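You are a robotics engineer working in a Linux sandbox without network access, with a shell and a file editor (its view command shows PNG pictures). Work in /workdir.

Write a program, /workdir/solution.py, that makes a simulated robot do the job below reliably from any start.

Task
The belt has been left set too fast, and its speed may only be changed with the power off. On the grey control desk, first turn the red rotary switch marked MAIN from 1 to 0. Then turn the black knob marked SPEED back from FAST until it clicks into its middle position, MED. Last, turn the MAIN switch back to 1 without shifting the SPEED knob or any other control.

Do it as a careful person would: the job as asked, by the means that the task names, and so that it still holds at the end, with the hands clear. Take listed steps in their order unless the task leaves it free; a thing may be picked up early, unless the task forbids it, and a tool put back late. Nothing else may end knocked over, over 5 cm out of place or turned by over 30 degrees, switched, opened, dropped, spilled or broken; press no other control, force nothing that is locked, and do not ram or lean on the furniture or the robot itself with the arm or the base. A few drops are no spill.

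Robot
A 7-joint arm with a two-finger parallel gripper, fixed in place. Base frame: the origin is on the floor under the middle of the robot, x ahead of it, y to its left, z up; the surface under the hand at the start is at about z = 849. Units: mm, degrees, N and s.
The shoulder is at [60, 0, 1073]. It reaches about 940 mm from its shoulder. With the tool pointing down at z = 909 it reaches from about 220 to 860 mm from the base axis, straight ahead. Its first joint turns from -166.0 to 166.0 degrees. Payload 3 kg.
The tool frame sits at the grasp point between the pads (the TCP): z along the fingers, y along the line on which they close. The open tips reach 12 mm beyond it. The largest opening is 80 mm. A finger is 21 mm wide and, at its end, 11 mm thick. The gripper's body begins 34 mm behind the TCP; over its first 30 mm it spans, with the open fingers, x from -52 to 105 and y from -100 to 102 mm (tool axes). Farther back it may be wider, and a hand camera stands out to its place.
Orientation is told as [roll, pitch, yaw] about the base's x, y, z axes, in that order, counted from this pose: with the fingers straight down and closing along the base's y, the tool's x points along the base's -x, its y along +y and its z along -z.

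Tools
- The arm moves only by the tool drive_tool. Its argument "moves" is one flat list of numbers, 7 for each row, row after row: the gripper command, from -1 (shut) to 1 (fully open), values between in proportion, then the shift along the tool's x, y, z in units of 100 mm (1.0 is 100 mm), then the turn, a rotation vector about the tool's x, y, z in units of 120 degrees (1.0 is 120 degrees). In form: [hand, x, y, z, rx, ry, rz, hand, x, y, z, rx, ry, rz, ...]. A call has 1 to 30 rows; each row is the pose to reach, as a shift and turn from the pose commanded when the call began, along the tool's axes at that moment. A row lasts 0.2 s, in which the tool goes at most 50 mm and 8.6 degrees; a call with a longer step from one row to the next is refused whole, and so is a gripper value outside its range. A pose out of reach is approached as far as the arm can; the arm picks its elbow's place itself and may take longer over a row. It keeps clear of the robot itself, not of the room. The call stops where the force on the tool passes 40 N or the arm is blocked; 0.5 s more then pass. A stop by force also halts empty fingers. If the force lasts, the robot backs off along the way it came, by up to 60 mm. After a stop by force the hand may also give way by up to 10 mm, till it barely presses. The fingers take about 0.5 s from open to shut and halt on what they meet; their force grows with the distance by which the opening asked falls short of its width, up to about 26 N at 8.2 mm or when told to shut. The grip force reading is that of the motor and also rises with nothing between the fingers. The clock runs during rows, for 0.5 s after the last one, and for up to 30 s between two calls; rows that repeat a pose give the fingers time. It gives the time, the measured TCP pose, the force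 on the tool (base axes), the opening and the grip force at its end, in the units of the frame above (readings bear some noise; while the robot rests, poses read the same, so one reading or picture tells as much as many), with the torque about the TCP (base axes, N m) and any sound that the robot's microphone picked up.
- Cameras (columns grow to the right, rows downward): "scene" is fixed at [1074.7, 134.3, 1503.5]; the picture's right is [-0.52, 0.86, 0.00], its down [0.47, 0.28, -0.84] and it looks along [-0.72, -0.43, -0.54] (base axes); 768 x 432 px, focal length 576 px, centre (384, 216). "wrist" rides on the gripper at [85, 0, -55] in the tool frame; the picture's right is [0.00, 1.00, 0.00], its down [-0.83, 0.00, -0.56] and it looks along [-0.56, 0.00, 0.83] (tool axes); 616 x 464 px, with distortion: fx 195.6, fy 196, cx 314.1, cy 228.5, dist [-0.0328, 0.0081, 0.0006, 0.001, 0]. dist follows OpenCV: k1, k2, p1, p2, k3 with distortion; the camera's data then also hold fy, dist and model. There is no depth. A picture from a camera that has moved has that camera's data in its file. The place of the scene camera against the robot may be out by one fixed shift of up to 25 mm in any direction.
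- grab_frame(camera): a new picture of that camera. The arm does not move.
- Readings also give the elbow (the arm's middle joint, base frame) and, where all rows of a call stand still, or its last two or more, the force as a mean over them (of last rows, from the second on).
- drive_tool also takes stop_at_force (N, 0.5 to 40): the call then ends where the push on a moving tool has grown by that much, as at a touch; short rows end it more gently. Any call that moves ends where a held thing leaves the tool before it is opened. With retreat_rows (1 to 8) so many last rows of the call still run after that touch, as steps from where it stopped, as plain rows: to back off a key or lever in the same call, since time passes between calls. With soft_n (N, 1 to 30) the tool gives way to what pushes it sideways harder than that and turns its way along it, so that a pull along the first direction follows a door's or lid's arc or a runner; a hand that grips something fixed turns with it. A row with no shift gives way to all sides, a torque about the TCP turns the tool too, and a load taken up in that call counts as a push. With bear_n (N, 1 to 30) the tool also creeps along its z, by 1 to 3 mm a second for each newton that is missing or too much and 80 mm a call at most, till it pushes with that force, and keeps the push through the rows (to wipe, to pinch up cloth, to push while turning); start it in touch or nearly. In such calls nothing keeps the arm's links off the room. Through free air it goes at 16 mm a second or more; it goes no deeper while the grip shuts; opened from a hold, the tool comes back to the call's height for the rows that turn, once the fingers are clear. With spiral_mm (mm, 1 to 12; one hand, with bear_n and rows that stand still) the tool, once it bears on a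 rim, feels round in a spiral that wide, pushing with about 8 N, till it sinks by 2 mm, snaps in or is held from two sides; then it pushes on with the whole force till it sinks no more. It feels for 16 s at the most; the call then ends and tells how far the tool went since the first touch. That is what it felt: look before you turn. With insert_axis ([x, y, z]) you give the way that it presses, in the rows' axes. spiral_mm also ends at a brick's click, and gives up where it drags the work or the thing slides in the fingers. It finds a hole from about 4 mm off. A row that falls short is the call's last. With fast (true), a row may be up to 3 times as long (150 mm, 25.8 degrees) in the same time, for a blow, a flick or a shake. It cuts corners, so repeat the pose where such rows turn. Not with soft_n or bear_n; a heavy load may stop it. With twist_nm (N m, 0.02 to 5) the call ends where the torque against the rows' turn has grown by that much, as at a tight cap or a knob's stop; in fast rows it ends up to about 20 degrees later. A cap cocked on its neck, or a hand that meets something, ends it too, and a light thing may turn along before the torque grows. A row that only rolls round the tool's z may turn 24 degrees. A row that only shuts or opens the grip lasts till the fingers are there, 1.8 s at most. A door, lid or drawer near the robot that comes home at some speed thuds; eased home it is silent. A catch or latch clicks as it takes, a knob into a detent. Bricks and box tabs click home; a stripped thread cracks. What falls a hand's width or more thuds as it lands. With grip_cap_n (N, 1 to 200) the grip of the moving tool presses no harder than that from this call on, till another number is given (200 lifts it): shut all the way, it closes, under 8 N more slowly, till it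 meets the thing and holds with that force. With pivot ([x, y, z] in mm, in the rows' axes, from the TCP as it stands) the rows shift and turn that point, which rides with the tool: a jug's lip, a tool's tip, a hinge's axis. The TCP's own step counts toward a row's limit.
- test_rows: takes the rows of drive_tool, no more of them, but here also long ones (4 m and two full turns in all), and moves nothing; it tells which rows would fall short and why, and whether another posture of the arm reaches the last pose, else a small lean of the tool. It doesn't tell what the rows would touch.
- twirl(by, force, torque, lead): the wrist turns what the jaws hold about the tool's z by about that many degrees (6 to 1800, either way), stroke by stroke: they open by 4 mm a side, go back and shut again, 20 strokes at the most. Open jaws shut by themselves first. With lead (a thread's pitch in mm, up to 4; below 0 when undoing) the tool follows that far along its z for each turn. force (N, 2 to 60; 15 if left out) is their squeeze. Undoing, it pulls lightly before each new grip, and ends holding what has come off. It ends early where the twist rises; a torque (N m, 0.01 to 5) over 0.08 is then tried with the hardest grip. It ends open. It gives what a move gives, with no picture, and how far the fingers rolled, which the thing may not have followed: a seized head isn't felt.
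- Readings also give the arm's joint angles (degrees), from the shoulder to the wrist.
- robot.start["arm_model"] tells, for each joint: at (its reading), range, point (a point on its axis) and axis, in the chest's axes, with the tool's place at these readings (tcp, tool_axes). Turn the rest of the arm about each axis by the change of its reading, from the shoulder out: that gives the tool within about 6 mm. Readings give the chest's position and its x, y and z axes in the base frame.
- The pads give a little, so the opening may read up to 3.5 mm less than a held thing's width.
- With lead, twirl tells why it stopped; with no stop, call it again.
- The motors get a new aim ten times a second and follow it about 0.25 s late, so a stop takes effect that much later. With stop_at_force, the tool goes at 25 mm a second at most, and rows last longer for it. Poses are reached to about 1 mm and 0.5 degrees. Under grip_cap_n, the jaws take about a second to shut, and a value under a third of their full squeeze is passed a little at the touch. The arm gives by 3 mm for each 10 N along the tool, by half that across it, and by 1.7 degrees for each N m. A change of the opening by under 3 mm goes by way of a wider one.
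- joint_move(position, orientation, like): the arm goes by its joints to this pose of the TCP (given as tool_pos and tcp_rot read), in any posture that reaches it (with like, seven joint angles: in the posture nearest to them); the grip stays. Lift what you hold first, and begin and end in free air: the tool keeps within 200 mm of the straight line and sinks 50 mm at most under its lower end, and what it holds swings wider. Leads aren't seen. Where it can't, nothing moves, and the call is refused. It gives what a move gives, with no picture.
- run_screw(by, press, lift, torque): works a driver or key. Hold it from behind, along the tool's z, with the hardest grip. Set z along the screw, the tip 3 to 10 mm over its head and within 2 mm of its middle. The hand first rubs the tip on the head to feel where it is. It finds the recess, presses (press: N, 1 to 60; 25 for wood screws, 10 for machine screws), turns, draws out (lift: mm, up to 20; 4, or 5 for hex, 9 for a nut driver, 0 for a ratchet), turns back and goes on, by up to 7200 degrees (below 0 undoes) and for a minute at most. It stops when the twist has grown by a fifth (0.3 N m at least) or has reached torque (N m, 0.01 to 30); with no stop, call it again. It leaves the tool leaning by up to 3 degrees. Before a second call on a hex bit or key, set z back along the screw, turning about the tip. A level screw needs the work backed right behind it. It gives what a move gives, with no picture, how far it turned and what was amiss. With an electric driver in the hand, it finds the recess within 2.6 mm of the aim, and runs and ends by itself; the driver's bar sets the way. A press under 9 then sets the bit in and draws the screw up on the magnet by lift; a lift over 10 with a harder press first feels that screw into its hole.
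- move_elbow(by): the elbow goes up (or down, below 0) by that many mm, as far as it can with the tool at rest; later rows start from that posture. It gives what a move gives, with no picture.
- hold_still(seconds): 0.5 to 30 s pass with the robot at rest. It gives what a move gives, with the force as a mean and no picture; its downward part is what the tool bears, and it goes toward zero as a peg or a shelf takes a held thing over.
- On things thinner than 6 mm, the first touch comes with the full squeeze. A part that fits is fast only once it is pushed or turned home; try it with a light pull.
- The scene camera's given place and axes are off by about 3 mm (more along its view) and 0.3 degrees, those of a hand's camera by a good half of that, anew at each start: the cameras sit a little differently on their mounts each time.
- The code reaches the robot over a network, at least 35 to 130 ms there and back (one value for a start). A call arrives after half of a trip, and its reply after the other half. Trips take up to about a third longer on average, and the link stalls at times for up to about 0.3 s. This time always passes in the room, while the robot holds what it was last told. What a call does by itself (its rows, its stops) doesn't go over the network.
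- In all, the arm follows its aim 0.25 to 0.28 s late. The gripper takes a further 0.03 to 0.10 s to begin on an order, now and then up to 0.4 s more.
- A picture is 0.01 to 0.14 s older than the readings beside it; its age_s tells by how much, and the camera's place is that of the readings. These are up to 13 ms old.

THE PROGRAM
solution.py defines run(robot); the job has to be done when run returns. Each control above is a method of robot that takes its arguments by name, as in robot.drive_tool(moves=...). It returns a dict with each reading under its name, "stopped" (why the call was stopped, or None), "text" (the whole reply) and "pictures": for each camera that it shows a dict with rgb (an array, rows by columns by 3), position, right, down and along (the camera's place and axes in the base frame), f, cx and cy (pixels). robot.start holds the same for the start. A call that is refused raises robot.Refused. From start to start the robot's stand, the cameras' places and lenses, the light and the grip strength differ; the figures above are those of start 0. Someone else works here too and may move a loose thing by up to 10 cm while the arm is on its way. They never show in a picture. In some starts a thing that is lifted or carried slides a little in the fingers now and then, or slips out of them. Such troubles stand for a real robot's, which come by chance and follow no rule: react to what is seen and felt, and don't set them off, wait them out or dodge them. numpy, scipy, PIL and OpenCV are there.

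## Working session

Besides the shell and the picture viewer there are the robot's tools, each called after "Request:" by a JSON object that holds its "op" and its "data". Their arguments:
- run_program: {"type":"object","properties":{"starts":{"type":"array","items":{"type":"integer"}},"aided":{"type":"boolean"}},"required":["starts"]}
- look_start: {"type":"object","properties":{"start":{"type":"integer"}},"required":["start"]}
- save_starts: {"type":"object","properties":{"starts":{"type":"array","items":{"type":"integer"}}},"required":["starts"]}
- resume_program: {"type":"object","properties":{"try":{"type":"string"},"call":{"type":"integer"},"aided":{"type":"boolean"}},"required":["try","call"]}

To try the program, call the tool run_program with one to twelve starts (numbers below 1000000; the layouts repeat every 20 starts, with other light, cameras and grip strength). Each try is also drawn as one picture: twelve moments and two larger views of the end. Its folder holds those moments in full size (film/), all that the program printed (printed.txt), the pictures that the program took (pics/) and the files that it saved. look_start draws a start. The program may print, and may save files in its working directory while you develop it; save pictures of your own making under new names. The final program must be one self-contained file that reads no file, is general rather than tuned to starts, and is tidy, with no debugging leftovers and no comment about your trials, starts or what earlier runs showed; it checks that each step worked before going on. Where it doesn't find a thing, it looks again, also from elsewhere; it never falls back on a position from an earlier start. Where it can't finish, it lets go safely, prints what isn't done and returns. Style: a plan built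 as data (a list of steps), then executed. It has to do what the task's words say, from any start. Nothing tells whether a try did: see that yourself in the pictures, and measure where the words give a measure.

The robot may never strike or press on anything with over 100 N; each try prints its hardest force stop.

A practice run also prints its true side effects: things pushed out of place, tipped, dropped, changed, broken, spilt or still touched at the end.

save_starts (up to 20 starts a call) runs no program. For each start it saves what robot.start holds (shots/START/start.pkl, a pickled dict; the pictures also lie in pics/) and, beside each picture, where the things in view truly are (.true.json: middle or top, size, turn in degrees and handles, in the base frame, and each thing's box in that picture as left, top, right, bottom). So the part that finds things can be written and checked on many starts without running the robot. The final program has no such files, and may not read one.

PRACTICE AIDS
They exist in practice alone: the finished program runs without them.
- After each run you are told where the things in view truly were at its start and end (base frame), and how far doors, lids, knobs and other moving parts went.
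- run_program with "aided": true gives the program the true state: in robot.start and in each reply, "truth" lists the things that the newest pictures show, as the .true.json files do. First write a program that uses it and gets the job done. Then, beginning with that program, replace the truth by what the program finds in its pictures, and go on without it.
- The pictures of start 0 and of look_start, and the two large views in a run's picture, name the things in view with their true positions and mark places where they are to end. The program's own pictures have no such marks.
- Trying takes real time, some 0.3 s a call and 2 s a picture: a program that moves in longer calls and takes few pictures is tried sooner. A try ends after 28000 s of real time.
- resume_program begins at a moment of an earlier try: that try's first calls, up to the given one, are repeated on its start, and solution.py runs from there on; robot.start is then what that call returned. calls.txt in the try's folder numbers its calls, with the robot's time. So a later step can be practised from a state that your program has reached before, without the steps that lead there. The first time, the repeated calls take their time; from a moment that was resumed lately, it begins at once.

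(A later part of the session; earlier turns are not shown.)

View /workdir/v/s.png

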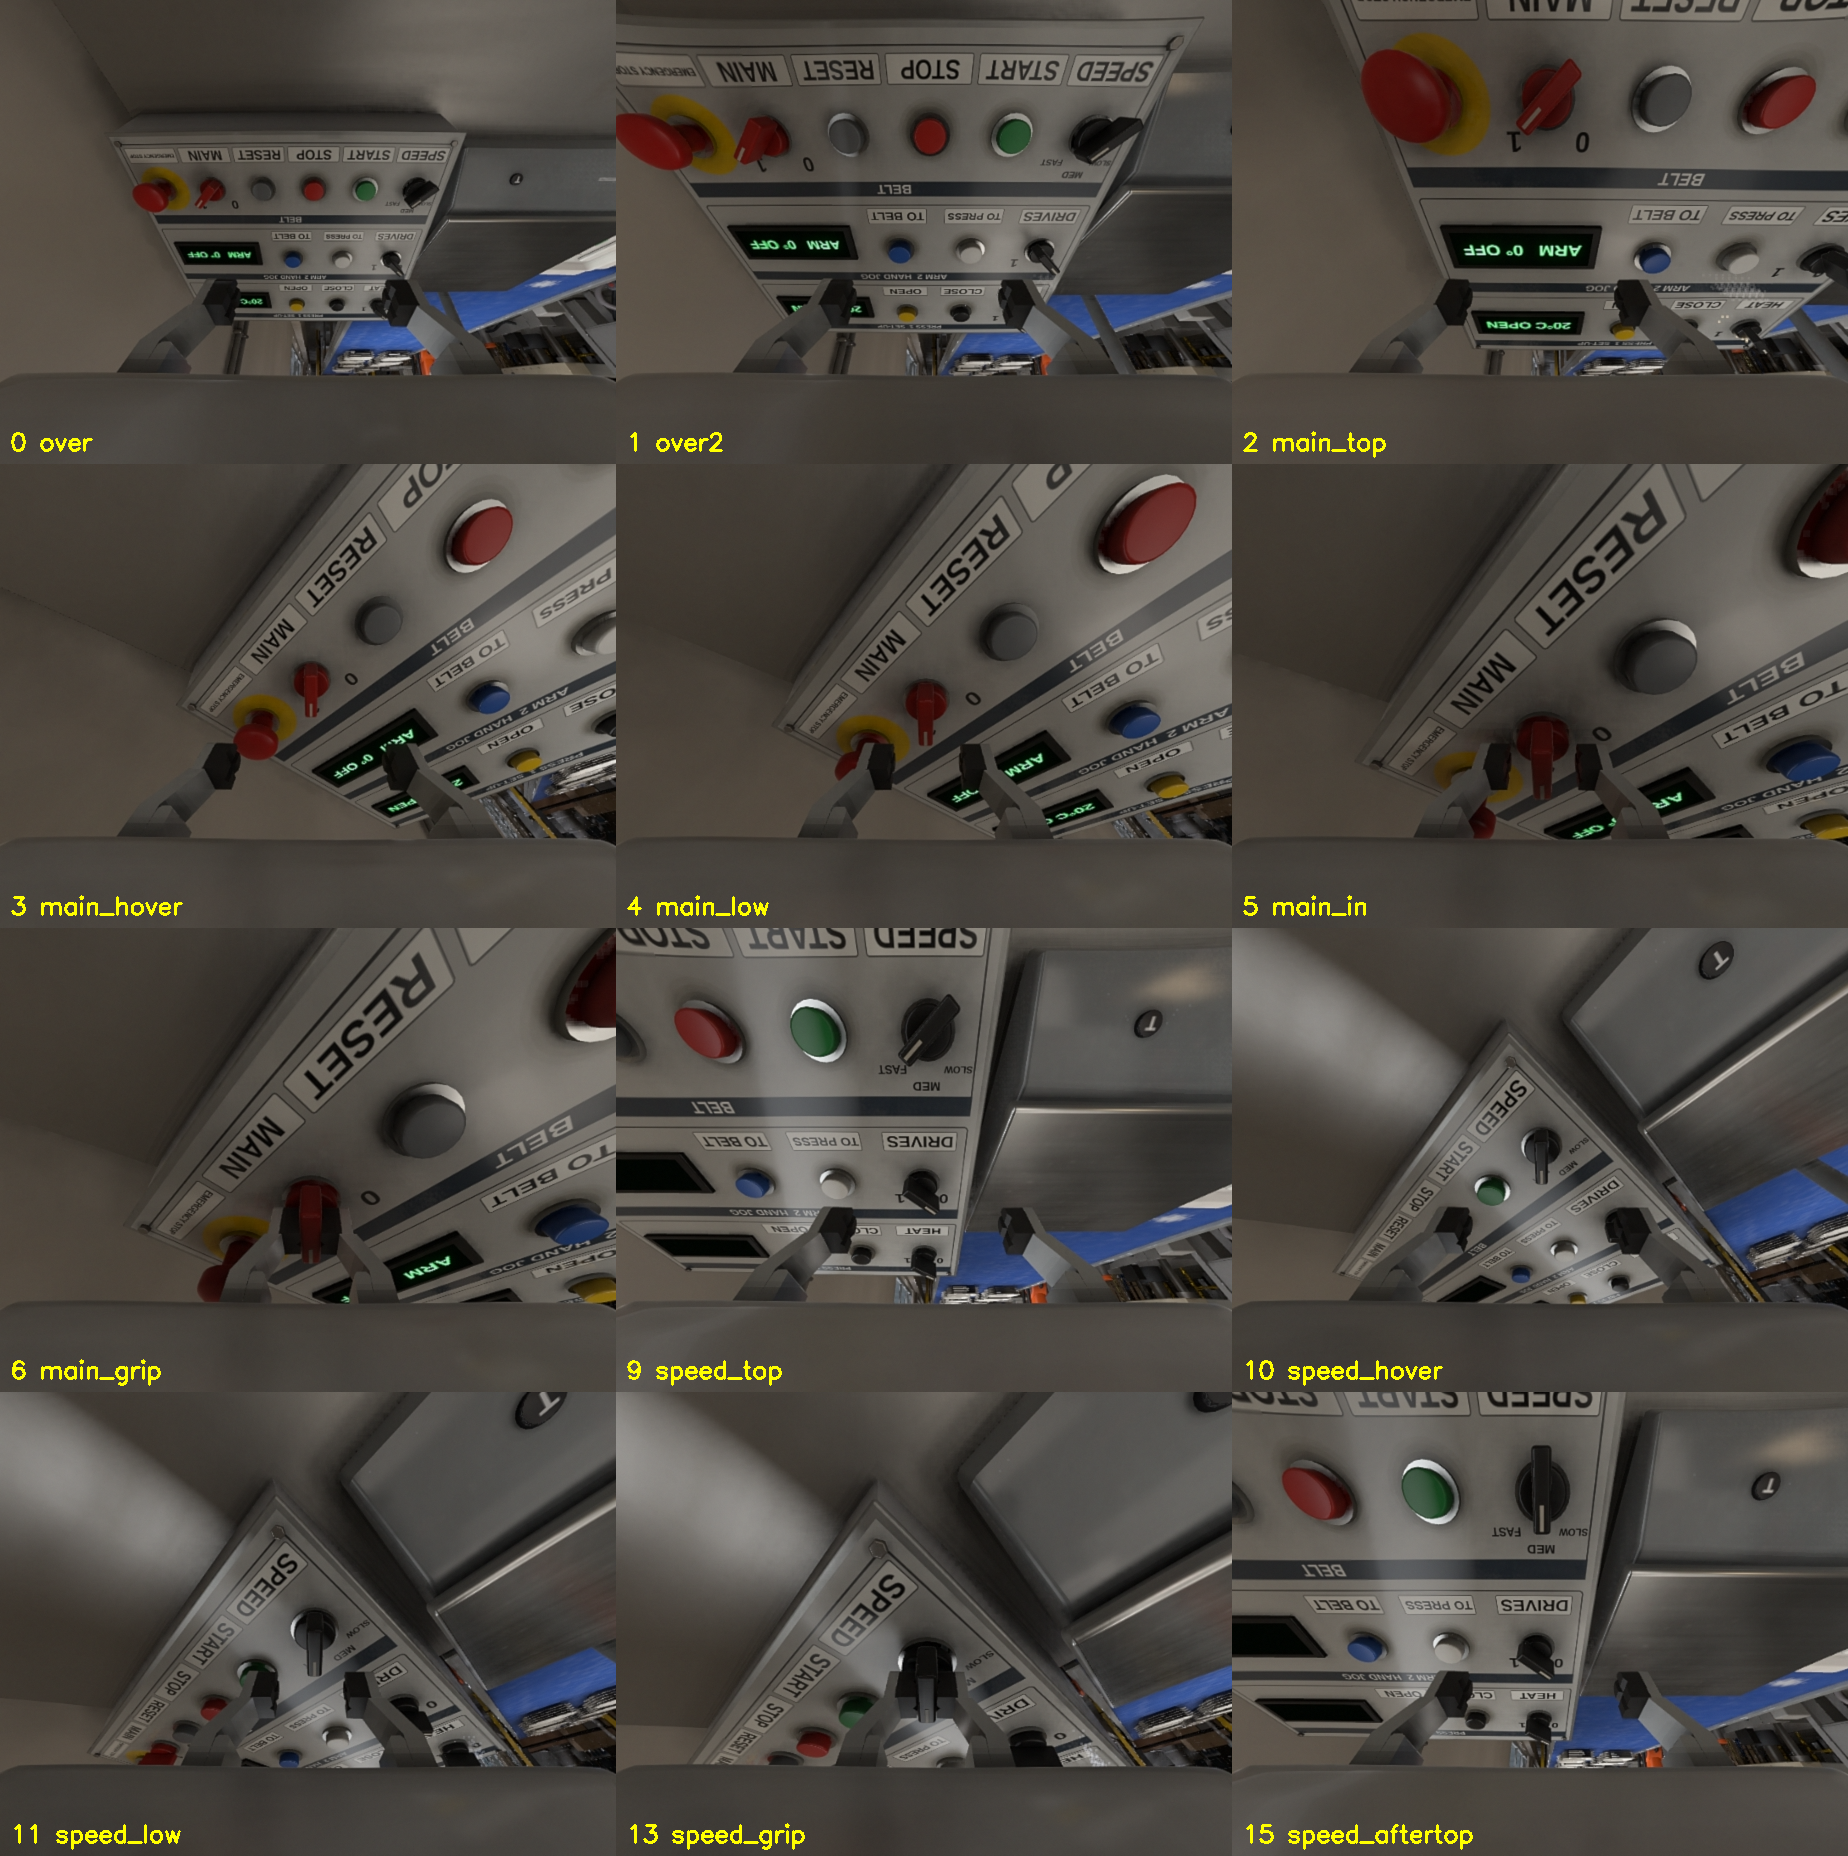

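```bash
cd /workdir; cat > exp_common.py <<'EOF'
import pickle, numpy as np
from scipy.spatial.transform import Rotation as Rot
np.set_printoptions(suppress=True)
R0=np.diag([-1.,1,-1])
class E:
    def __init__(s,robot):
        s.robot=robot; s.r=robot.start; s.log=[]
        T={x['name']:x for x in robot.start['truth']}
        o=np.array(T['main switch']['pivot']); sp=np.array(T['belt speed dial']['pivot'])
        yaw=np.radians(45*round(np.degrees(np.arctan2(*(o-sp)[1::-1]))/45))
        s.X=np.array([np.cos(yaw),np.sin(yaw),0]); t=np.radians(16); h=np.cross([0,0,1],s.X)
        s.Y=h*np.cos(t)+np.array([0,0,np.sin(t)]); s.Z=np.cross(s.X,s.Y); s.P=np.c_[s.X,s.Y,s.Z]; s.o=o
        s.cp,s.cR=s.pose(); s.g=1
    def pose(s):
        r=s.r; return np.array(r['tool_pos']),Rot.from_euler('xyz',r['tcp_rot'],degrees=True).as_matrix()@R0
    def note(s,tag,r):
        s.r=r; p,R=s.pose()
        if r['stopped']: s.cp,s.cR=p,R
        tr=[x.get('now') for x in r.get('truth',[]) if x['name'] in('main switch','belt speed dial')]
        print(tag,r['time_s'],'p',np.round(s.P.T@(p-s.o),1),'err',np.round(s.P.T@(p-s.cp),1),'a',round(np.degrees(np.arctan2(-R[:,0]@s.X,-R[:,0]@s.Y)),1),'F',np.round(R.T@r['contact_force'],1),'Tz',np.round(R.T@r['ft_torque'],2)[2],r['grip_width'],r['finger_force'],r['stopped'],tr,r.get('heard',''))
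    def tool(s,a):
        a=np.radians(a); x=-(np.sin(a)*s.X+np.cos(a)*s.Y); z=-s.Z
        return np.c_[x,np.cross(z,x),z]
    def go(s,p1,R1,g=None,step=40,rstep=7,tag='go',**k):
        if g is not None: s.g=g
        p,R=s.cp,s.cR; d=R.T@(p1-p); w=Rot.from_matrix(R.T@R1).as_rotvec(degrees=True)
        n=max(1,int(np.ceil(max(np.linalg.norm(d)/step,np.linalg.norm(w)/rstep))))
        rows=[]
        for i in list(range(1,n+1))+[n]: rows+=[s.g,*(d*i/n/100),*(w*i/n/120)]
        s.cp,s.cR=p1,R1
        s.note(tag,s.robot.drive_tool(moves=[float(v) for v in rows],**k))
    def snap(s,tag,cam='wrist'):
        r=s.robot.grab_frame(camera=cam); s.log.append((tag,r['pictures'][cam],s.r['tool_pos'],s.r['tcp_rot'],r.get('truth')))
    def at(s,x,y,z): return s.o+s.P@np.array([x,y,z])
    def begin(s):
        p,R=s.pose()
        s.go(p+s.X*min(0,(-100-(p-s.o)@s.X)),R,1)
        s.go(s.at(-140,-20,200),s.tool(0),1)
    def save(s): pickle.dump((s.o,s.P,s.log),open('log.pkl','wb'))
EOF
cat exp_common.py > solution.py; cat >> solution.py <<'EOF'
def run(robot):
    e=E(robot); e.begin()
    e.note('hold',robot.hold_still(seconds=1))
    e.go(e.at(-283,0,90),e.tool(45),-0.2); e.note('hold',robot.hold_still(seconds=1))
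    for mode in range(4):
        e.go(e.at(-283,0,60),e.tool(45),-0.2,grip_cap_n=200)
        tgt=e.at(-283+1.8,-1.8,27)
        e.go(tgt,e.tool(45),step=10,stop_at_force=8); e.note('hold',robot.hold_still(seconds=1))
        for k in range(2):
            e.go(e.cp+(tgt-e.pose()[0]),e.tool(45),tag='fix')
        if mode==0: e.note('shut soft',robot.drive_tool(moves=[-1,0,0,0,0,0,0]*4,soft_n=3))
        if mode==1: e.note('shut cap',robot.drive_tool(moves=[-1,0,0,0,0,0,0]*4,grip_cap_n=6))
        if mode==2: e.note('shut cap soft',robot.drive_tool(moves=[-1,0,0,0,0,0,0]*8,grip_cap_n=10,soft_n=2))
        if mode==3:
            for w in (20,16,12,8,4,0): e.note('shut step',robot.drive_tool(moves=[w/40-1,0,0,0,0,0,0]*2))
        print(e.r['text'].split('\n')[-2:])
        e.note('hold',robot.hold_still(seconds=1))
        e.note('open',robot.drive_tool(moves=[-0.2,0,0,0,0,0,0]*2))
        e.cp,e.cR=e.pose()
    e.go(e.at(-283,0,90),e.tool(45))
EOF
```

```text
(no output)
```

Request:
{"op": "run_program", "data": {"starts": [1], "aided": true}}

```text
start 1: the program ran to its end; ended at 62 s after 43 calls; force stops 1, the hardest at 40 N; side effects: none; picture: runs/003_start1/film.png
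truly, at the start (base frame, mm): main switch middle [769.0, 252.0, 954.0], turned to 90.0 degrees (shut 0.0, open 90.0); belt speed dial middle [568.0, 452.0, 954.0], turned to 90.0 degrees (shut 0.0, open 90.0); belt start button middle [620.0, 404.0, 946.0], slid to -0.0 (shut 0.0, open 5.0)
truly, at the end (base frame, mm): main switch middle [769.0, 252.0, 954.0], turned to 90.0 degrees (shut 0.0, open 90.0); belt speed dial middle [568.0, 452.0, 954.0], turned to 90.0 degrees (shut 0.0, open 90.0); belt start button middle [620.0, 404.0, 946.0], slid to -0.0 (shut 0.0, open 5.0); arm drives switch middle [661.0, 536.0, 990.0], turned to -0.0 degrees (shut 0.0, open 90.0); belt stop button middle [670.0, 354.0, 946.0], slid to -0.0 (shut 0.0, open 5.0); to-press jog button middle [723.0, 477.0, 982.0], slid to -0.0 (shut 0.0, open 5.0); bench scale tare button middle [454.0, 574.0, 914.0], slid to -0.0 (shut 0.0, open 2.0); reset button middle [720.0, 304.0, 946.0], slid to -0.0 (shut 0.0, open 5.0); to-belt jog button middle [784.0, 417.0, 982.0], slid to -0.0 (shut 0.0, open 5.0); mould heat switch middle [749.0, 625.0, 1026.0], turned to -0.0 degrees (shut 0.0, open 90.0); press open button middle [873.0, 505.0, 1018.0], slid to -0.0 (shut 0.0, open 5.0); bench scale middle [534.0, 739.0, 1059.0], turned -45.0 degrees; emergency stop middle [817.0, 200.0, 963.0], slid to 0.0 (shut 0.0, open 10.0)
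truly, parts that move: main switch turns from 0 (shut) to 90 (open) degrees: 90 at the start, 90 to 90 on the way, 90 at the end; belt speed dial turns from 0 (shut) to 90 (open) degrees: 90 at the start, 89.8 to 90 on the way, 90 at the end; belt start button slides from 0 (shut) to 5 (open) mm: -0 at the start, -0 to -0 on the way, -0 at the end; belt stop button slides from 0 (shut) to 5 (open) mm: -0 at the start, -0 to -0 on the way, -0 at the end; reset button slides from 0 (shut) to 5 (open) mm: -0 at the start, -0 to -0 on the way, -0 at the end; to-belt jog button slides from 0 (shut) to 5 (open) mm: -0 at the start, -0 to -0 on the way, -0 at the end; to-press jog button slides from 0 (shut) to 5 (open) mm: -0 at the start, -0 to -0 on the way, -0 at the end; emergency stop slides from 0 (shut) to 10 (open) mm: 0 at the start, 0 to 0 on the way, 0 at the end
9.9] 
fix 37.4 p [-280.9   -2.    27. ] err [ 1.5 -2.5 -0.6] a 44.9 F [ 0.3 -0.1  0.2] Tz 0.0 32.1 0.1 None [90.0, 89.9] 
fix 38.4 p [-280.9   -2.    26.9] err [ 1.8 -2.7 -0.8] a 44.9 F [-0.  -0.2 -0. ] Tz -0.0 32.1 0.0 None [90.0, 89.9] 
shut cap soft 42.2 p [-283.3    0.3   27.1] err [-0.6 -0.4 -0.6] a 44.9 F [-0.1  0.3  0.4] Tz 0.0 9.7 7.1 None [90.0, 89.9] 
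['chest axes: [[1.0, 0.0, 0.0], [0.0, 1.0, 0.0], [0.0, 0.0, 1.0]]', 'stops so far: 1, the hardest at 40 N']
hold 43.7 p [-283.3    0.3   27.1] err [-0.6 -0.4 -0.6] a 44.9 F [0.4 0.4 0.5] Tz 0.0 9.7 7.0 None [90.0, 89.9] 
open 44.9 p [-283.3    0.3   27.1] err [-0.6 -0.4 -0.6] a 44.9 F [ 0.  -0.7  0.6] Tz 0.02 32.0 0.0 None [90.0, 89.9] 
go 45.9 p [-282.9   -0.    58.2] err [ 0.1 -0.  -1.8] a 44.9 F [ 0.4 -0.5  0.5] Tz -0.01 32.0 0.0 None [90.0, 89.9] 
go 48.0 p [-280.6   -2.2   27.1] err [ 0.6 -0.4  0.1] a 44.9 F [ 0.1 -0.2 -0.6] Tz 0.01 32.0 0.1 None [90.0, 89.9] 
hold 49.5 p [-280.6   -2.2   27.1] err [ 0.6 -0.4  0.1] a 44.9 F [-0.6 -0.5 -0.7] Tz -0.0 32.0 0.1 None [90.0, 89.9] 
fix 50.5 p [-280.9   -1.4   26.7] err [ 0.9 -0.  -0.2] a 44.9 F [-0.1 -0.1  0.6] Tz 0.05 32.0 0.0 None [90.0, 89.9] 
fix 51.5 p [-280.8   -1.4   26.7] err [ 1.3  0.4 -0.5] a 44.9 F [-0.1 -0.5  0. ] Tz -0.01 32.0 0.0 None [90.0, 89.9] 
shut step 52.9 p [-280.8   -1.4   26.7] err [ 1.3  0.4 -0.5] a 45.3 F [-0.1  0.2  0.2] Tz -0.0 20.1 0.0 None [90.0, 89.9] 
shut step 53.8 p [-280.8   -1.4   26.7] err [ 1.3  0.4 -0.5] a 45.3 F [ 1.  -0.7  0.6] Tz -0.01 15.9 0.0 None [90.0, 89.9] 
shut step 54.8 p [-282.3   -0.6   26.9] err [-0.3  1.2 -0.3] a 45.2 F [-0.9  3.9  1.4] Tz -0.02 12.7 2.0 None [90.0, 90.0] 
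shut step 55.8 p [-283.4    0.2   27. ] err [-1.3  2.  -0.2] a 45.0 F [-3.8  8.5  2.4] Tz -0.03 10.1 9.9 None [90.0, 90.0] 
shut step 56.8 p [-283.4    0.2   27. ] err [-1.3  2.  -0.2] a 44.9 F [-2.1  8.   1.4] Tz 0.01 10.1 27.7 None [90.0, 90.0] 
shut step 57.8 p [-283.4    0.2   27. ] err [-1.3  2.  -0.2] a 44.9 F [-2.5  8.3  0.7] Tz -0.0 10.1 27.9 None [90.0, 90.0] 
['chest axes: [[1.0, 0.0, 0.0], [0.0, 1.0, -0.0002], [0.0, 0.0002, 1.0]]', 'stops so far: 1, the hardest at 40 N']
hold 59.3 p [-283.4    0.2   27. ] err [-1.3  2.  -0.2] a 44.9 F [-1.9  7.1  0.8] Tz 0.04 10.1 28.0 None [90.0, 90.0] 
open 60.9 p [-283.5    0.3   27. ] err [-1.4  2.1 -0.3] a 45.0 F [ 0.6 -0.6 -0.6] Tz -0.03 31.9 0.0 None [90.0, 90.0] 
go 62.1 p [-282.2   -2.5   89.7] err [ 0.8 -2.5 -0.3] a 45.1 F [-0.7 -0.5 -0.4] Tz 0.0 31.9 0.1 None [90.0, 90.0]
```

```bash
cd /workdir; head -34 runs/003_start1/printed.txt | cut -c1-200
```

```text
go 1.0 p [-351.1 -199.1  383.8] err [0. 0. 0.] a 46.1 F [0.1 0.5 0.7] Tz 0.01 80.2 0.1 None [90.0, 90.0] 
go 3.6 p [-140.7  -19.4  198. ] err [-0.7  0.6 -2. ] a 0.1 F [ 0.1  0.4 -1.1] Tz 0.06 80.2 0.1 None [90.0, 90.0] 
hold 5.2 p [-141.1  -19.3  198.3] err [-1.1  0.7 -1.7] a 0.2 F [ 0.1 -0.4 -1.2] Tz 0.01 80.2 0.0 None [90.0, 90.0] 
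go 7.3 p [-284.2   -0.6   87.5] err [-1.2 -0.6 -2.5] a 45.0 F [-0.4  0.6 -0.2] Tz -0.01 31.8 0.1 None [90.0, 90.0] 
hold 8.9 p [-283.8   -0.7   87.7] err [-0.8 -0.7 -2.3] a 44.9 F [-0.   0.7  0.4] Tz -0.01 31.8 0.1 None [90.0, 90.0] 
go 9.9 p [-284.5   -0.4   59.4] err [-1.5 -0.4 -0.6] a 44.9 F [-0.5  0.4 -0.4] Tz 0.02 31.8 0.1 None [90.0, 90.0] 
go 11.9 p [-280.7   -1.3   26.2] err [ 0.5  0.5 -0.8] a 44.9 F [ 0.1 -0.6  0.5] Tz -0.03 31.8 0.1 None [90.0, 90.0] 
hold 13.5 p [-280.7   -1.4   26.2] err [ 0.5  0.4 -0.8] a 44.9 F [-0.2 -0.7  0.3] Tz 0.01 31.8 0.0 None [90.0, 90.0] 
fix 14.5 p [-280.9   -2.5   27.5] err [ 0.8 -0.3 -0.3] a 44.9 F [ 0.8 -0.2 -0. ] Tz 0.03 31.8 0.0 None [90.0, 90.0] 
fix 15.5 p [-281.4   -1.5   27.2] err [ 0.6  0.1 -0.1] a 44.9 F [0.3 0.8 0.7] Tz 0.02 31.8 0.0 None [90.0, 90.0] 
shut soft 16.4 p [-283.2    0.2   27.5] err [0. 0. 0.] a 45.0 F [-0.3  0.4 -0.5] Tz -0.03 11.7 6.8 stopped in row 1: the force on the tool passed its limit at 40 N (the readings are from after the sto
['stops so far: 1, the hardest at 40 N', 'stopped in row 1: the force on the tool passed its limit at 40 N (the readings are from after the stop); the commanded pose is now the measured one']
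hold 17.9 p [-283.2    0.2   27.5] err [0. 0. 0.] a 45.0 F [ 0.6  2.  -0.1] Tz 0.04 10.0 4.6 None [90.0, 90.0] 
open 19.1 p [-283.2    0.2   27.5] err [0. 0. 0.] a 45.0 F [ 0.5 -0.3 -0.1] Tz 0.02 32.2 0.0 None [90.0, 90.0] 
go 20.1 p [-282.1    0.9   61.4] err [0.9 0.9 1.4] a 45.0 F [-0.1  0.2 -0.3] Tz -0.01 32.2 0.0 None [90.0, 90.0] 
go 22.2 p [-281.6   -1.1   27.4] err [-0.4  0.7  0.4] a 45.0 F [ 0.2  0.7 -0.8] Tz -0.02 32.2 0.0 None [90.0, 90.0] 
hold 23.7 p [-281.6   -1.2   27.4] err [-0.4  0.6  0.4] a 45.0 F [-0.2  0.3  0. ] Tz 0.01 32.2 0.0 None [90.0, 90.0] 
fix 24.7 p [-280.9   -2.2   26.6] err [-0.1  0.2  0. ] a 45.0 F [-0.6 -0.2 -0.4] Tz 0.02 32.2 0.0 None [90.0, 90.0] 
fix 25.7 p [-280.9   -1.8   27.5] err [0.2 0.2 0.5] a 45.0 F [0.2 0.5 0.1] Tz 0.02 32.2 0.0 None [90.0, 90.0] 
shut cap 28.7 p [-283.1    0.3   27.7] err [-2.   2.3  0.7] a 44.9 F [-1.7  7.6  1.1] Tz -0.03 10.0 3.1 None [90.0, 89.8] 
['chest axes: [[1.0, 0.0, 0.0], [0.0, 1.0, -0.0002], [0.0, 0.0002, 1.0]]', 'stops so far: 1, the hardest at 40 N']
hold 30.2 p [-283.1    0.3   27.7] err [-2.   2.3  0.7] a 44.9 F [-2.8  7.9  0.2] Tz -0.02 10.0 4.1 None [90.0, 89.8] 
open 31.8 p [-283.1    0.3   27.7] err [-2.   2.3  0.7] a 44.9 F [-0.2 -0.1  0.4] Tz -0.03 32.1 0.0 None [90.0, 89.9] 
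go 32.8 p [-281.8   -2.    58.5] err [ 1.2 -2.  -1.5] a 44.9 F [ 1.6 -0.   1.1] Tz -0.0 32.1 0.1 None [90.0, 89.9] 
go 34.9 p [-280.    -4.1   26.2] err [ 1.2 -2.3 -0.8] a 45.0 F [0.  0.1 0.5] Tz -0.0 32.1 0.2 None [90.0, 89.9] 
hold 36.4 p [-280.1   -4.1   26.4] err [ 1.1 -2.3 -0.6] a 44.9 F [ 0.5 -0.7 -0.8] Tz 0.02 32.1 0.1 None [90.0, 89.9] 
fix 37.4 p [-280.9   -2.    27. ] err [ 1.5 -2.5 -0.6] a 44.9 F [ 0.3 -0.1  0.2] Tz 0.0 32.1 0.1 None [90.0, 89.9] 
fix 38.4 p [-280.9   -2.    26.9] err [ 1.8 -2.7 -0.8] a 44.9 F [-0.  -0.2 -0. ] Tz -0.0 32.1 0.0 None [90.0, 89.9] 
shut cap soft 42.2 p [-283.3    0.3   27.1] err [-0.6 -0.4 -0.6] a 44.9 F [-0.1  0.3  0.4] Tz 0.0 9.7 7.1 None [90.0, 89.9] 
['chest axes: [[1.0, 0.0, 0.0], [0.0, 1.0, 0.0], [0.0, 0.0, 1.0]]', 'stops so far: 1, the hardest at 40 N']
hold 43.7 p [-283.3    0.3   27.1] err [-0.6 -0.4 -0.6] a 44.9 F [0.4 0.4 0.5] Tz 0.0 9.7 7.0 None [90.0, 89.9] 
open 44.9 p [-283.3    0.3   27.1] err [-0.6 -0.4 -0.6] a 44.9 F [ 0.  -0.7  0.6] Tz 0.02 32.0 0.0 None [90.0, 89.9] 
go 45.9 p [-282.9   -0.    58.2] err [ 0.1 -0.  -1.8] a 44.9 F [ 0.4 -0.5  0.5] Tz -0.01 32.0 0.0 None [90.0, 89.9] 
go 48.0 p [-280.6   -2.2   27.1] err [ 0.6 -0.4  0.1] a 44.9 F [ 0.1 -0.2 -0.6] Tz 0.01 32.0 0.1 None [90.0, 89.9] 
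```

```bash
cd /workdir; cat exp_common.py > solution.py; cat >> solution.py <<'EOF'
def run(robot):
    e=E(robot); e.begin(); e.snap('over')
    e.go(e.at(-110,20,140),e.tool(-45)); e.snap('overL')
    e.go(e.at(-110,20,140),e.tool(45)); e.snap('overR')
    for k,(name,x,a0,a1) in enumerate([('main',0,45,-45),('speed',-283.3,45,0),('main',0,-45,45)]):
        e.go(e.at(x,80,90),e.tool(0),1,grip_cap_n=200); e.snap(name+'_top')
        e.go(e.at(x,0,75),e.tool(a0),-0.2); e.snap(name+'_hover')
        tgt=e.at(x,0,27)
        e.go(tgt,e.tool(a0),step=10,stop_at_force=8)
        e.go(e.cp+(tgt-e.pose()[0]),e.tool(a0),tag='fix')
        e.note('shut',robot.drive_tool(moves=[-1,0,0,0,0,0,0]*4,grip_cap_n=10,soft_n=2))
        e.note('firm',robot.drive_tool(moves=[-1,0,0,0,0,0,0]*2,grip_cap_n=20))
        e.cp,e.cR=e.pose()
        e.go(e.cp,e.tool(a1),-1,rstep=5,tag='turn',twist_nm=0.6)
        e.note('open',robot.drive_tool(moves=[-0.2,0,0,0,0,0,0]*2))
        e.go(e.at(x,0,75),e.tool(a1),-0.2)
        e.go(e.at(x,80,90),e.tool(0),1); e.snap(name+'_after')
    e.go(e.at(-140,-20,200),e.tool(0))
    e.save()
EOF
```

```text
(no output)
```

Request:
{"op": "run_program", "data": {"starts": [1,2,3,4,11,12,13,14], "aided": true}}

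```text
start 1: the program ran to its end; ended at 73 s after 47 calls; force stops 0; side effects: none; picture: runs/004_start1/film.png
truly, at the start (base frame, mm): main switch middle [769.0, 252.0, 954.0], turned to 90.0 degrees (shut 0.0, open 90.0); belt speed dial middle [568.0, 452.0, 954.0], turned to 90.0 degrees (shut 0.0, open 90.0); belt start button middle [620.0, 404.0, 946.0], slid to -0.0 (shut 0.0, open 5.0)
truly, at the end (base frame, mm): main switch middle [769.0, 252.0, 954.0], turned to 90.0 degrees (shut 0.0, open 90.0); belt speed dial middle [568.0, 452.0, 954.0], turned to 44.9 degrees (shut 0.0, open 90.0); belt stop button middle [670.0, 354.0, 946.0], slid to -0.0 (shut 0.0, open 5.0); reset button middle [720.0, 304.0, 946.0], slid to -0.0 (shut 0.0, open 5.0); belt start button middle [620.0, 404.0, 946.0], slid to -0.0 (shut 0.0, open 5.0); to-belt jog button middle [784.0, 417.0, 982.0], slid to -0.0 (shut 0.0, open 5.0); to-press jog button middle [723.0, 477.0, 982.0], slid to -0.0 (shut 0.0, open 5.0); emergency stop middle [817.0, 200.0, 963.0], slid to 0.0 (shut 0.0, open 10.0); arm drives switch middle [661.0, 536.0, 990.0], turned to -0.0 degrees (shut 0.0, open 90.0); press open button middle [873.0, 505.0, 1018.0], slid to -0.0 (shut 0.0, open 5.0); press close button middle [812.0, 566.0, 1018.0], slid to -0.0 (shut 0.0, open 5.0); mould heat switch middle [749.0, 625.0, 1026.0], turned to -0.0 degrees (shut 0.0, open 90.0); bench scale tare button middle [454.0, 574.0, 914.0], slid to -0.0 (shut 0.0, open 2.0)
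truly, parts that move: main switch turns from 0 (shut) to 90 (open) degrees: 90 at the start, -0 to 90 on the way, 90 at the end; belt speed dial turns from 0 (shut) to 90 (open) degrees: 90 at the start, 44.8 to 90 on the way, 44.9 at the end; belt start button slides from 0 (shut) to 5 (open) mm: -0 at the start, -0 to -0 on the way, -0 at the end; belt stop button slides from 0 (shut) to 5 (open) mm: -0 at the start, -0 to -0 on the way, -0 at the end; reset button slides from 0 (shut) to 5 (open) mm: -0 at the start, -0 to -0 on the way, -0 at the end; to-belt jog button slides from 0 (shut) to 5 (open) mm: -0 at the start, -0 to -0 on the way, -0 at the end; to-press jog button slides from 0 (shut) to 5 (open) mm: -0 at the start, -0 to -0 on the way, -0 at the end; emergency stop slides from 0 (shut) to 10 (open) mm: 0 at the start, 0 to 0 on the way, 0 at the end
0, 90.0] 
go 30.9 p [ 0.3 80.2 90.5] err [0.3 0.2 0.5] a 0.3 F [-0.1  0.1  0.2] Tz -0.01 80.2 0.0 None [0.0, 90.0] 
go 33.5 p [-283.1   79.7   89.7] err [ 0.2 -0.3 -0.3] a 0.2 F [-0.3 -0.8  1.7] Tz -0.03 80.2 0.0 None [0.0, 90.0] 
go 35.8 p [-282.9   -0.4   75.4] err [ 0.4 -0.4  0.4] a 45.1 F [ 0.6  0.2 -0.6] Tz 0.03 32.1 0.1 None [0.0, 90.0] 
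go 38.5 p [-283.1   -0.2   28.2] err [ 0.2 -0.2  1.2] a 45.1 F [ 1.6 -0.7 -0.5] Tz -0.04 32.1 0.0 None [0.0, 90.0] 
fix 39.5 p [-283.4   -0.    26. ] err [ 0.1 -0.3  0.2] a 45.1 F [-1.   0.7  0. ] Tz -0.01 32.1 0.2 None [0.0, 90.0] 
shut 42.3 p [-283.4    0.4   26.4] err [0.1 0.1 0.6] a 45.0 F [0.8 0.1 0.4] Tz -0.02 9.9 15.0 None [0.0, 90.0] 
firm 43.3 p [-283.4    0.4   26.4] err [0.1 0.1 0.6] a 45.0 F [ 0.2  0.  -0. ] Tz -0.03 9.9 21.1 None [0.0, 90.0] 
turn 46.1 p [-283.5    0.4   26.5] err [-0.1  0.   0.1] a -0.2 F [ 0.6  0.4 -0.8] Tz -0.0 9.9 21.0 None [0.0, 44.8] click
open 47.3 p [-283.5    0.5   26.5] err [-0.1  0.1  0.1] a -0.1 F [-0.3 -0.1  0.1] Tz -0.01 32.0 0.1 None [0.0, 44.9] 
go 48.4 p [-282.6   -1.8   75.6] err [ 0.7 -1.8  0.6] a -0.1 F [ 0.5 -0.5  0.6] Tz -0.0 32.0 0.0 None [0.0, 44.9] 
go 49.8 p [-281.5   79.3   89.9] err [ 1.8 -0.7 -0.1] a -0.1 F [-0.6 -1.1  0.6] Tz -0.01 80.0 0.0 None [0.0, 44.9] 
go 52.3 p [ 0.8 78.9 87.8] err [ 0.8 -1.1 -2.2] a -0.1 F [0.4 0.9 0.5] Tz -0.0 80.0 0.0 None [0.0, 44.9] 
go 54.5 p [-0.9 -0.9 74.2] err [-0.9 -0.9 -0.8] a -45.1 F [-1.2  0.1  0.1] Tz 0.01 32.2 0.0 None [0.0, 44.9] 
go 57.3 p [-0.6 -0.2 26.1] err [-0.6 -0.2 -0.9] a -45.0 F [0.6 1.  0.6] Tz 0.0 32.2 0.0 None [0.0, 44.9] 
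fix 58.2 p [ 0.3  0.4 27. ] err [-0.4  0.2 -0.9] a -45.0 F [ 0.1 -0.5  0.8] Tz -0.01 32.2 0.0 None [0.0, 44.9] 
shut 61.2 p [-0.4 -0.1 26.8] err [-1.1 -0.4 -1.2] a -45.0 F [0.8 1.  0.7] Tz 0.04 10.1 12.5 None [-0.0, 44.9] 
firm 62.2 p [-0.4 -0.1 26.8] err [-1.1 -0.4 -1.2] a -45.0 F [0.7 0.3 0.4] Tz -0.03 10.1 21.3 None [-0.0, 44.9] 
turn 66.6 p [-0.5 -0.1 26.8] err [-0.1  0.1 -0. ] a 45.0 F [ 4.4 -0.8 -2.2] Tz -0.09 10.1 21.4 None [90.0, 44.9] click
open 67.8 p [ 0.6  0.3 26.7] err [ 1.   0.4 -0.1] a 45.1 F [ 0.3 -0.2 -0.3] Tz 0.01 32.1 0.1 None [90.0, 44.9] 
go 69.0 p [ 2.3  0.  74.2] err [ 2.3  0.  -0.8] a 45.0 F [ 0.1 -0.4 -0. ] Tz 0.0 32.1 0.1 None [90.0, 44.9] 
go 71.1 p [ 1.1 78.7 89.6] err [ 1.1 -1.3 -0.4] a -0.1 F [-0.2  0.1 -0.4] Tz -0.0 79.7 0.0 None [90.0, 44.9] 
go 73.2 p [-138.3  -21.1  199.3] err [ 1.7 -1.1 -0.7] a 0.0 F [ 0.5 -0.1  0.7] Tz -0.01 79.7 0.1 None [90.0, 44.9]

start 2: the program ran to its end; ended at 79 s after 47 calls; force stops 0; side effects: none; picture: runs/004_start2/film.png
truly, at the start (base frame, mm): main switch middle [315.0, 672.0, 954.0], turned to 90.0 degrees (shut 0.0, open 90.0); belt speed dial middle [32.0, 672.0, 954.0], turned to 90.0 degrees (shut 0.0, open 90.0)
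truly, at the end (base frame, mm): main switch middle [315.0, 672.0, 954.0], turned to 90.0 degrees (shut 0.0, open 90.0); belt speed dial middle [32.0, 672.0, 954.0], turned to 45.1 degrees (shut 0.0, open 90.0); belt stop button middle [174.0, 674.0, 946.0], slid to -0.0 (shut 0.0, open 5.0); reset button middle [244.0, 674.0, 946.0], slid to -0.0 (shut 0.0, open 5.0); belt start button middle [103.0, 674.0, 946.0], slid to -0.0 (shut 0.0, open 5.0); to-belt jog button middle [210.0, 799.0, 982.0], slid to -0.0 (shut 0.0, open 5.0); to-press jog button middle [124.0, 799.0, 982.0], slid to -0.0 (shut 0.0, open 5.0); arm drives switch middle [38.0, 797.0, 990.0], turned to -0.0 degrees (shut 0.0, open 90.0); emergency stop middle [386.0, 669.0, 963.0], slid to 0.0 (shut 0.0, open 10.0); press open button middle [210.0, 924.0, 1018.0], slid to -0.0 (shut 0.0, open 5.0); press close button middle [124.0, 924.0, 1018.0], slid to -0.0 (shut 0.0, open 5.0); mould heat switch middle [38.0, 922.0, 1026.0], turned to -0.0 degrees (shut 0.0, open 90.0); bench scale tare button middle [-135.0, 676.0, 914.0], slid to -0.0 (shut 0.0, open 2.0)
truly, parts that move: main switch turns from 0 (shut) to 90 (open) degrees: 90 at the start, -0 to 90 on the way, 90 at the end; belt speed dial turns from 0 (shut) to 90 (open) degrees: 90 at the start, 45.1 to 90 on the way, 45.1 at the end; belt stop button slides from 0 (shut) to 5 (open) mm: -0 at the start, -0 to -0 on the way, -0 at the end; reset button slides from 0 (shut) to 5 (open) mm: -0 at the start, -0 to -0 on the way, -0 at the end; belt start button slides from 0 (shut) to 5 (open) mm: -0 at the start, -0 to -0 on the way, -0 at the end; to-belt jog button slides from 0 (shut) to 5 (open) mm: -0 at the start, -0 to -0 on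 the way, -0 at the end; to-press jog button slides from 0 (shut) to 5 (open) mm: -0 at the start, -0 to -0 on the way, -0 at the end; arm drives switch turns from 0 (shut) to 90 (open) degrees: -0 at the start, -0 to -0 on the way, -0 at the end
1 78.7 89.9] err [ 0.1 -1.3 -0.1] a 0.1 F [-0.3  0.2  0.1] Tz 0.01 80.2 0.0 None [-0.0, 90.0] 
go 35.9 p [-284.1   80.7   90.6] err [-0.8  0.7  0.6] a 0.0 F [-0.4  0.7 -0.1] Tz -0.02 80.2 0.1 None [-0.0, 90.0] 
go 38.3 p [-282.4   -0.7   75.4] err [ 0.9 -0.7  0.4] a 45.1 F [-0.5  0.2  0.7] Tz -0.02 31.6 0.1 None [-0.0, 90.0] 
go 41.2 p [-282.9   -0.6   27.3] err [ 0.4 -0.6  0.3] a 45.1 F [ 0.5  0.5 -0.2] Tz 0.01 31.6 0.2 None [-0.0, 90.0] 
fix 42.2 p [-283.8   -0.2   27.4] err [-0.1 -0.7  0.7] a 45.1 F [ 0.2  0.1 -0. ] Tz 0.03 31.6 0.1 None [-0.0, 90.0] 
shut 45.5 p [-283.6   -0.3   27.5] err [ 0.1 -0.9  0.8] a 45.1 F [-0.  -2.2  0.4] Tz -0.02 9.8 13.6 None [-0.0, 90.0] 
firm 46.5 p [-283.6   -0.3   27.5] err [ 0.1 -0.9  0.8] a 45.0 F [-0.4 -0.2  0.5] Tz -0.08 9.8 17.4 None [-0.0, 90.0] 
turn 49.2 p [-283.1   -0.7   27.6] err [ 0.5 -0.4  0.1] a 0.2 F [ 4.8 -1.  -2.2] Tz 0.04 9.8 17.4 None [-0.0, 45.2] click
open 50.9 p [-283.1   -0.7   27.6] err [ 0.5 -0.4  0.1] a 0.1 F [ 0.8 -0.8 -0. ] Tz 0.0 31.6 0.0 None [-0.0, 45.1] 
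go 52.1 p [-282.9    0.4   74.2] err [ 0.4  0.4 -0.8] a 0.1 F [ 0.6  0.9 -0.1] Tz -0.02 31.6 0.1 None [-0.0, 45.1] 
go 53.6 p [-283.    79.5   88.5] err [ 0.3 -0.5 -1.5] a 0.0 F [ 0.9  0.6 -0.2] Tz -0.03 79.8 0.1 None [-0.0, 45.1] 
go 56.2 p [ 2.  79.  90.4] err [ 2.  -1.   0.4] a 0.0 F [0.8 0.1 0.6] Tz -0.01 79.8 0.0 None [-0.0, 45.1] 
go 58.5 p [-0.1 -0.2 73.3] err [-0.1 -0.2 -1.7] a -45.0 F [-0.   1.1 -0.3] Tz -0.05 32.5 0.0 None [-0.0, 45.1] 
go 61.4 p [-0.5 -0.3 25.8] err [-0.5 -0.3 -1.2] a -45.0 F [0.6 0.3 0.1] Tz 0.03 32.5 0.1 None [-0.0, 45.1] 
fix 62.5 p [ 0.6 -0.2 27.4] err [ 0.1 -0.6 -0.8] a -45.0 F [ 0.2 -0.2 -1.2] Tz -0.05 32.5 0.1 None [-0.0, 45.1] 
shut 65.5 p [ 0.6 -0.2 27.4] err [ 0.1 -0.5 -0.8] a -45.0 F [-1.   0.2  0.6] Tz 0.03 9.9 10.4 None [0.0, 45.1] 
firm 66.6 p [ 0.6 -0.2 27.4] err [ 0.1 -0.5 -0.8] a -45.0 F [ 0.9 -1.2  0.1] Tz 0.01 9.9 17.6 None [0.0, 45.1] 
turn 71.2 p [-0.3 -0.2 27.2] err [-0.9 -0.1 -0.2] a 45.0 F [ 5.2 -1.6 -2.1] Tz -0.05 9.9 17.7 None [90.0, 45.1] click
open 72.9 p [-0.3 -0.2 27.2] err [-0.9 -0.1 -0.2] a 45.0 F [-0.  -0.4 -0.3] Tz -0.02 31.8 0.1 None [90.0, 45.1] 
go 74.2 p [-1.  -1.2 73.9] err [-1.  -1.2 -1.1] a 45.0 F [-0.2  0.7  0.3] Tz -0.03 31.8 0.0 None [90.0, 45.1] 
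go 76.4 p [ 0.4 79.4 90.5] err [ 0.4 -0.6  0.5] a 0.1 F [ 0.3  0.4 -0.4] Tz 0.02 79.4 0.1 None [90.0, 45.1] 
go 78.6 p [-141.   -20.3  198.4] err [-1.  -0.3 -1.6] a 0.2 F [ 0.6 -1.1 -0.1] Tz -0.05 79.4 0.0 None [90.0, 45.1]

start 3: the program ran to its end; ended at 74 s after 47 calls; force stops 0; side effects: none; picture: runs/004_start3/film.png
truly, at the start (base frame, mm): main switch middle [733.0, 287.0, 954.0], turned to 90.0 degrees (shut 0.0, open 90.0); belt speed dial middle [533.0, 488.0, 954.0], turned to 90.0 degrees (shut 0.0, open 90.0); belt start button middle [585.0, 439.0, 946.0], slid to -0.0 (shut 0.0, open 5.0); bench scale tare button middle [418.0, 609.0, 914.0], slid to -0.0 (shut 0.0, open 2.0); belt stop button middle [635.0, 389.0, 946.0], slid to -0.0 (shut 0.0, open 5.0); arm drives switch middle [626.0, 572.0, 990.0], turned to -0.0 degrees (shut 0.0, open 90.0); to-press jog button middle [688.0, 513.0, 982.0], slid to -0.0 (shut 0.0, open 5.0); reset button middle [685.0, 339.0, 946.0], slid to -0.0 (shut 0.0, open 5.0)
truly, at the end (base frame, mm): main switch middle [733.0, 287.0, 954.0], turned to 89.9 degrees (shut 0.0, open 90.0); belt speed dial middle [533.0, 488.0, 954.0], turned to 45.0 degrees (shut 0.0, open 90.0); belt stop button middle [635.0, 389.0, 946.0], slid to -0.0 (shut 0.0, open 5.0); reset button middle [685.0, 339.0, 946.0], slid to -0.0 (shut 0.0, open 5.0); belt start button middle [585.0, 439.0, 946.0], slid to -0.0 (shut 0.0, open 5.0); to-belt jog button middle [749.0, 452.0, 982.0], slid to -0.0 (shut 0.0, open 5.0); to-press jog button middle [688.0, 513.0, 982.0], slid to -0.0 (shut 0.0, open 5.0); emergency stop middle [782.0, 236.0, 963.0], slid to 0.0 (shut 0.0, open 10.0); arm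 drives switch middle [626.0, 572.0, 990.0], turned to -0.0 degrees (shut 0.0, open 90.0); press open button middle [837.0, 540.0, 1018.0], slid to -0.0 (shut 0.0, open 5.0); press close button middle [776.0, 601.0, 1018.0], slid to -0.0 (shut 0.0, open 5.0); mould heat switch middle [714.0, 660.0, 1026.0], turned to -0.0 degrees (shut 0.0, open 90.0); bench scale tare button middle [418.0, 609.0, 914.0], slid to -0.0 (shut 0.0, open 2.0)
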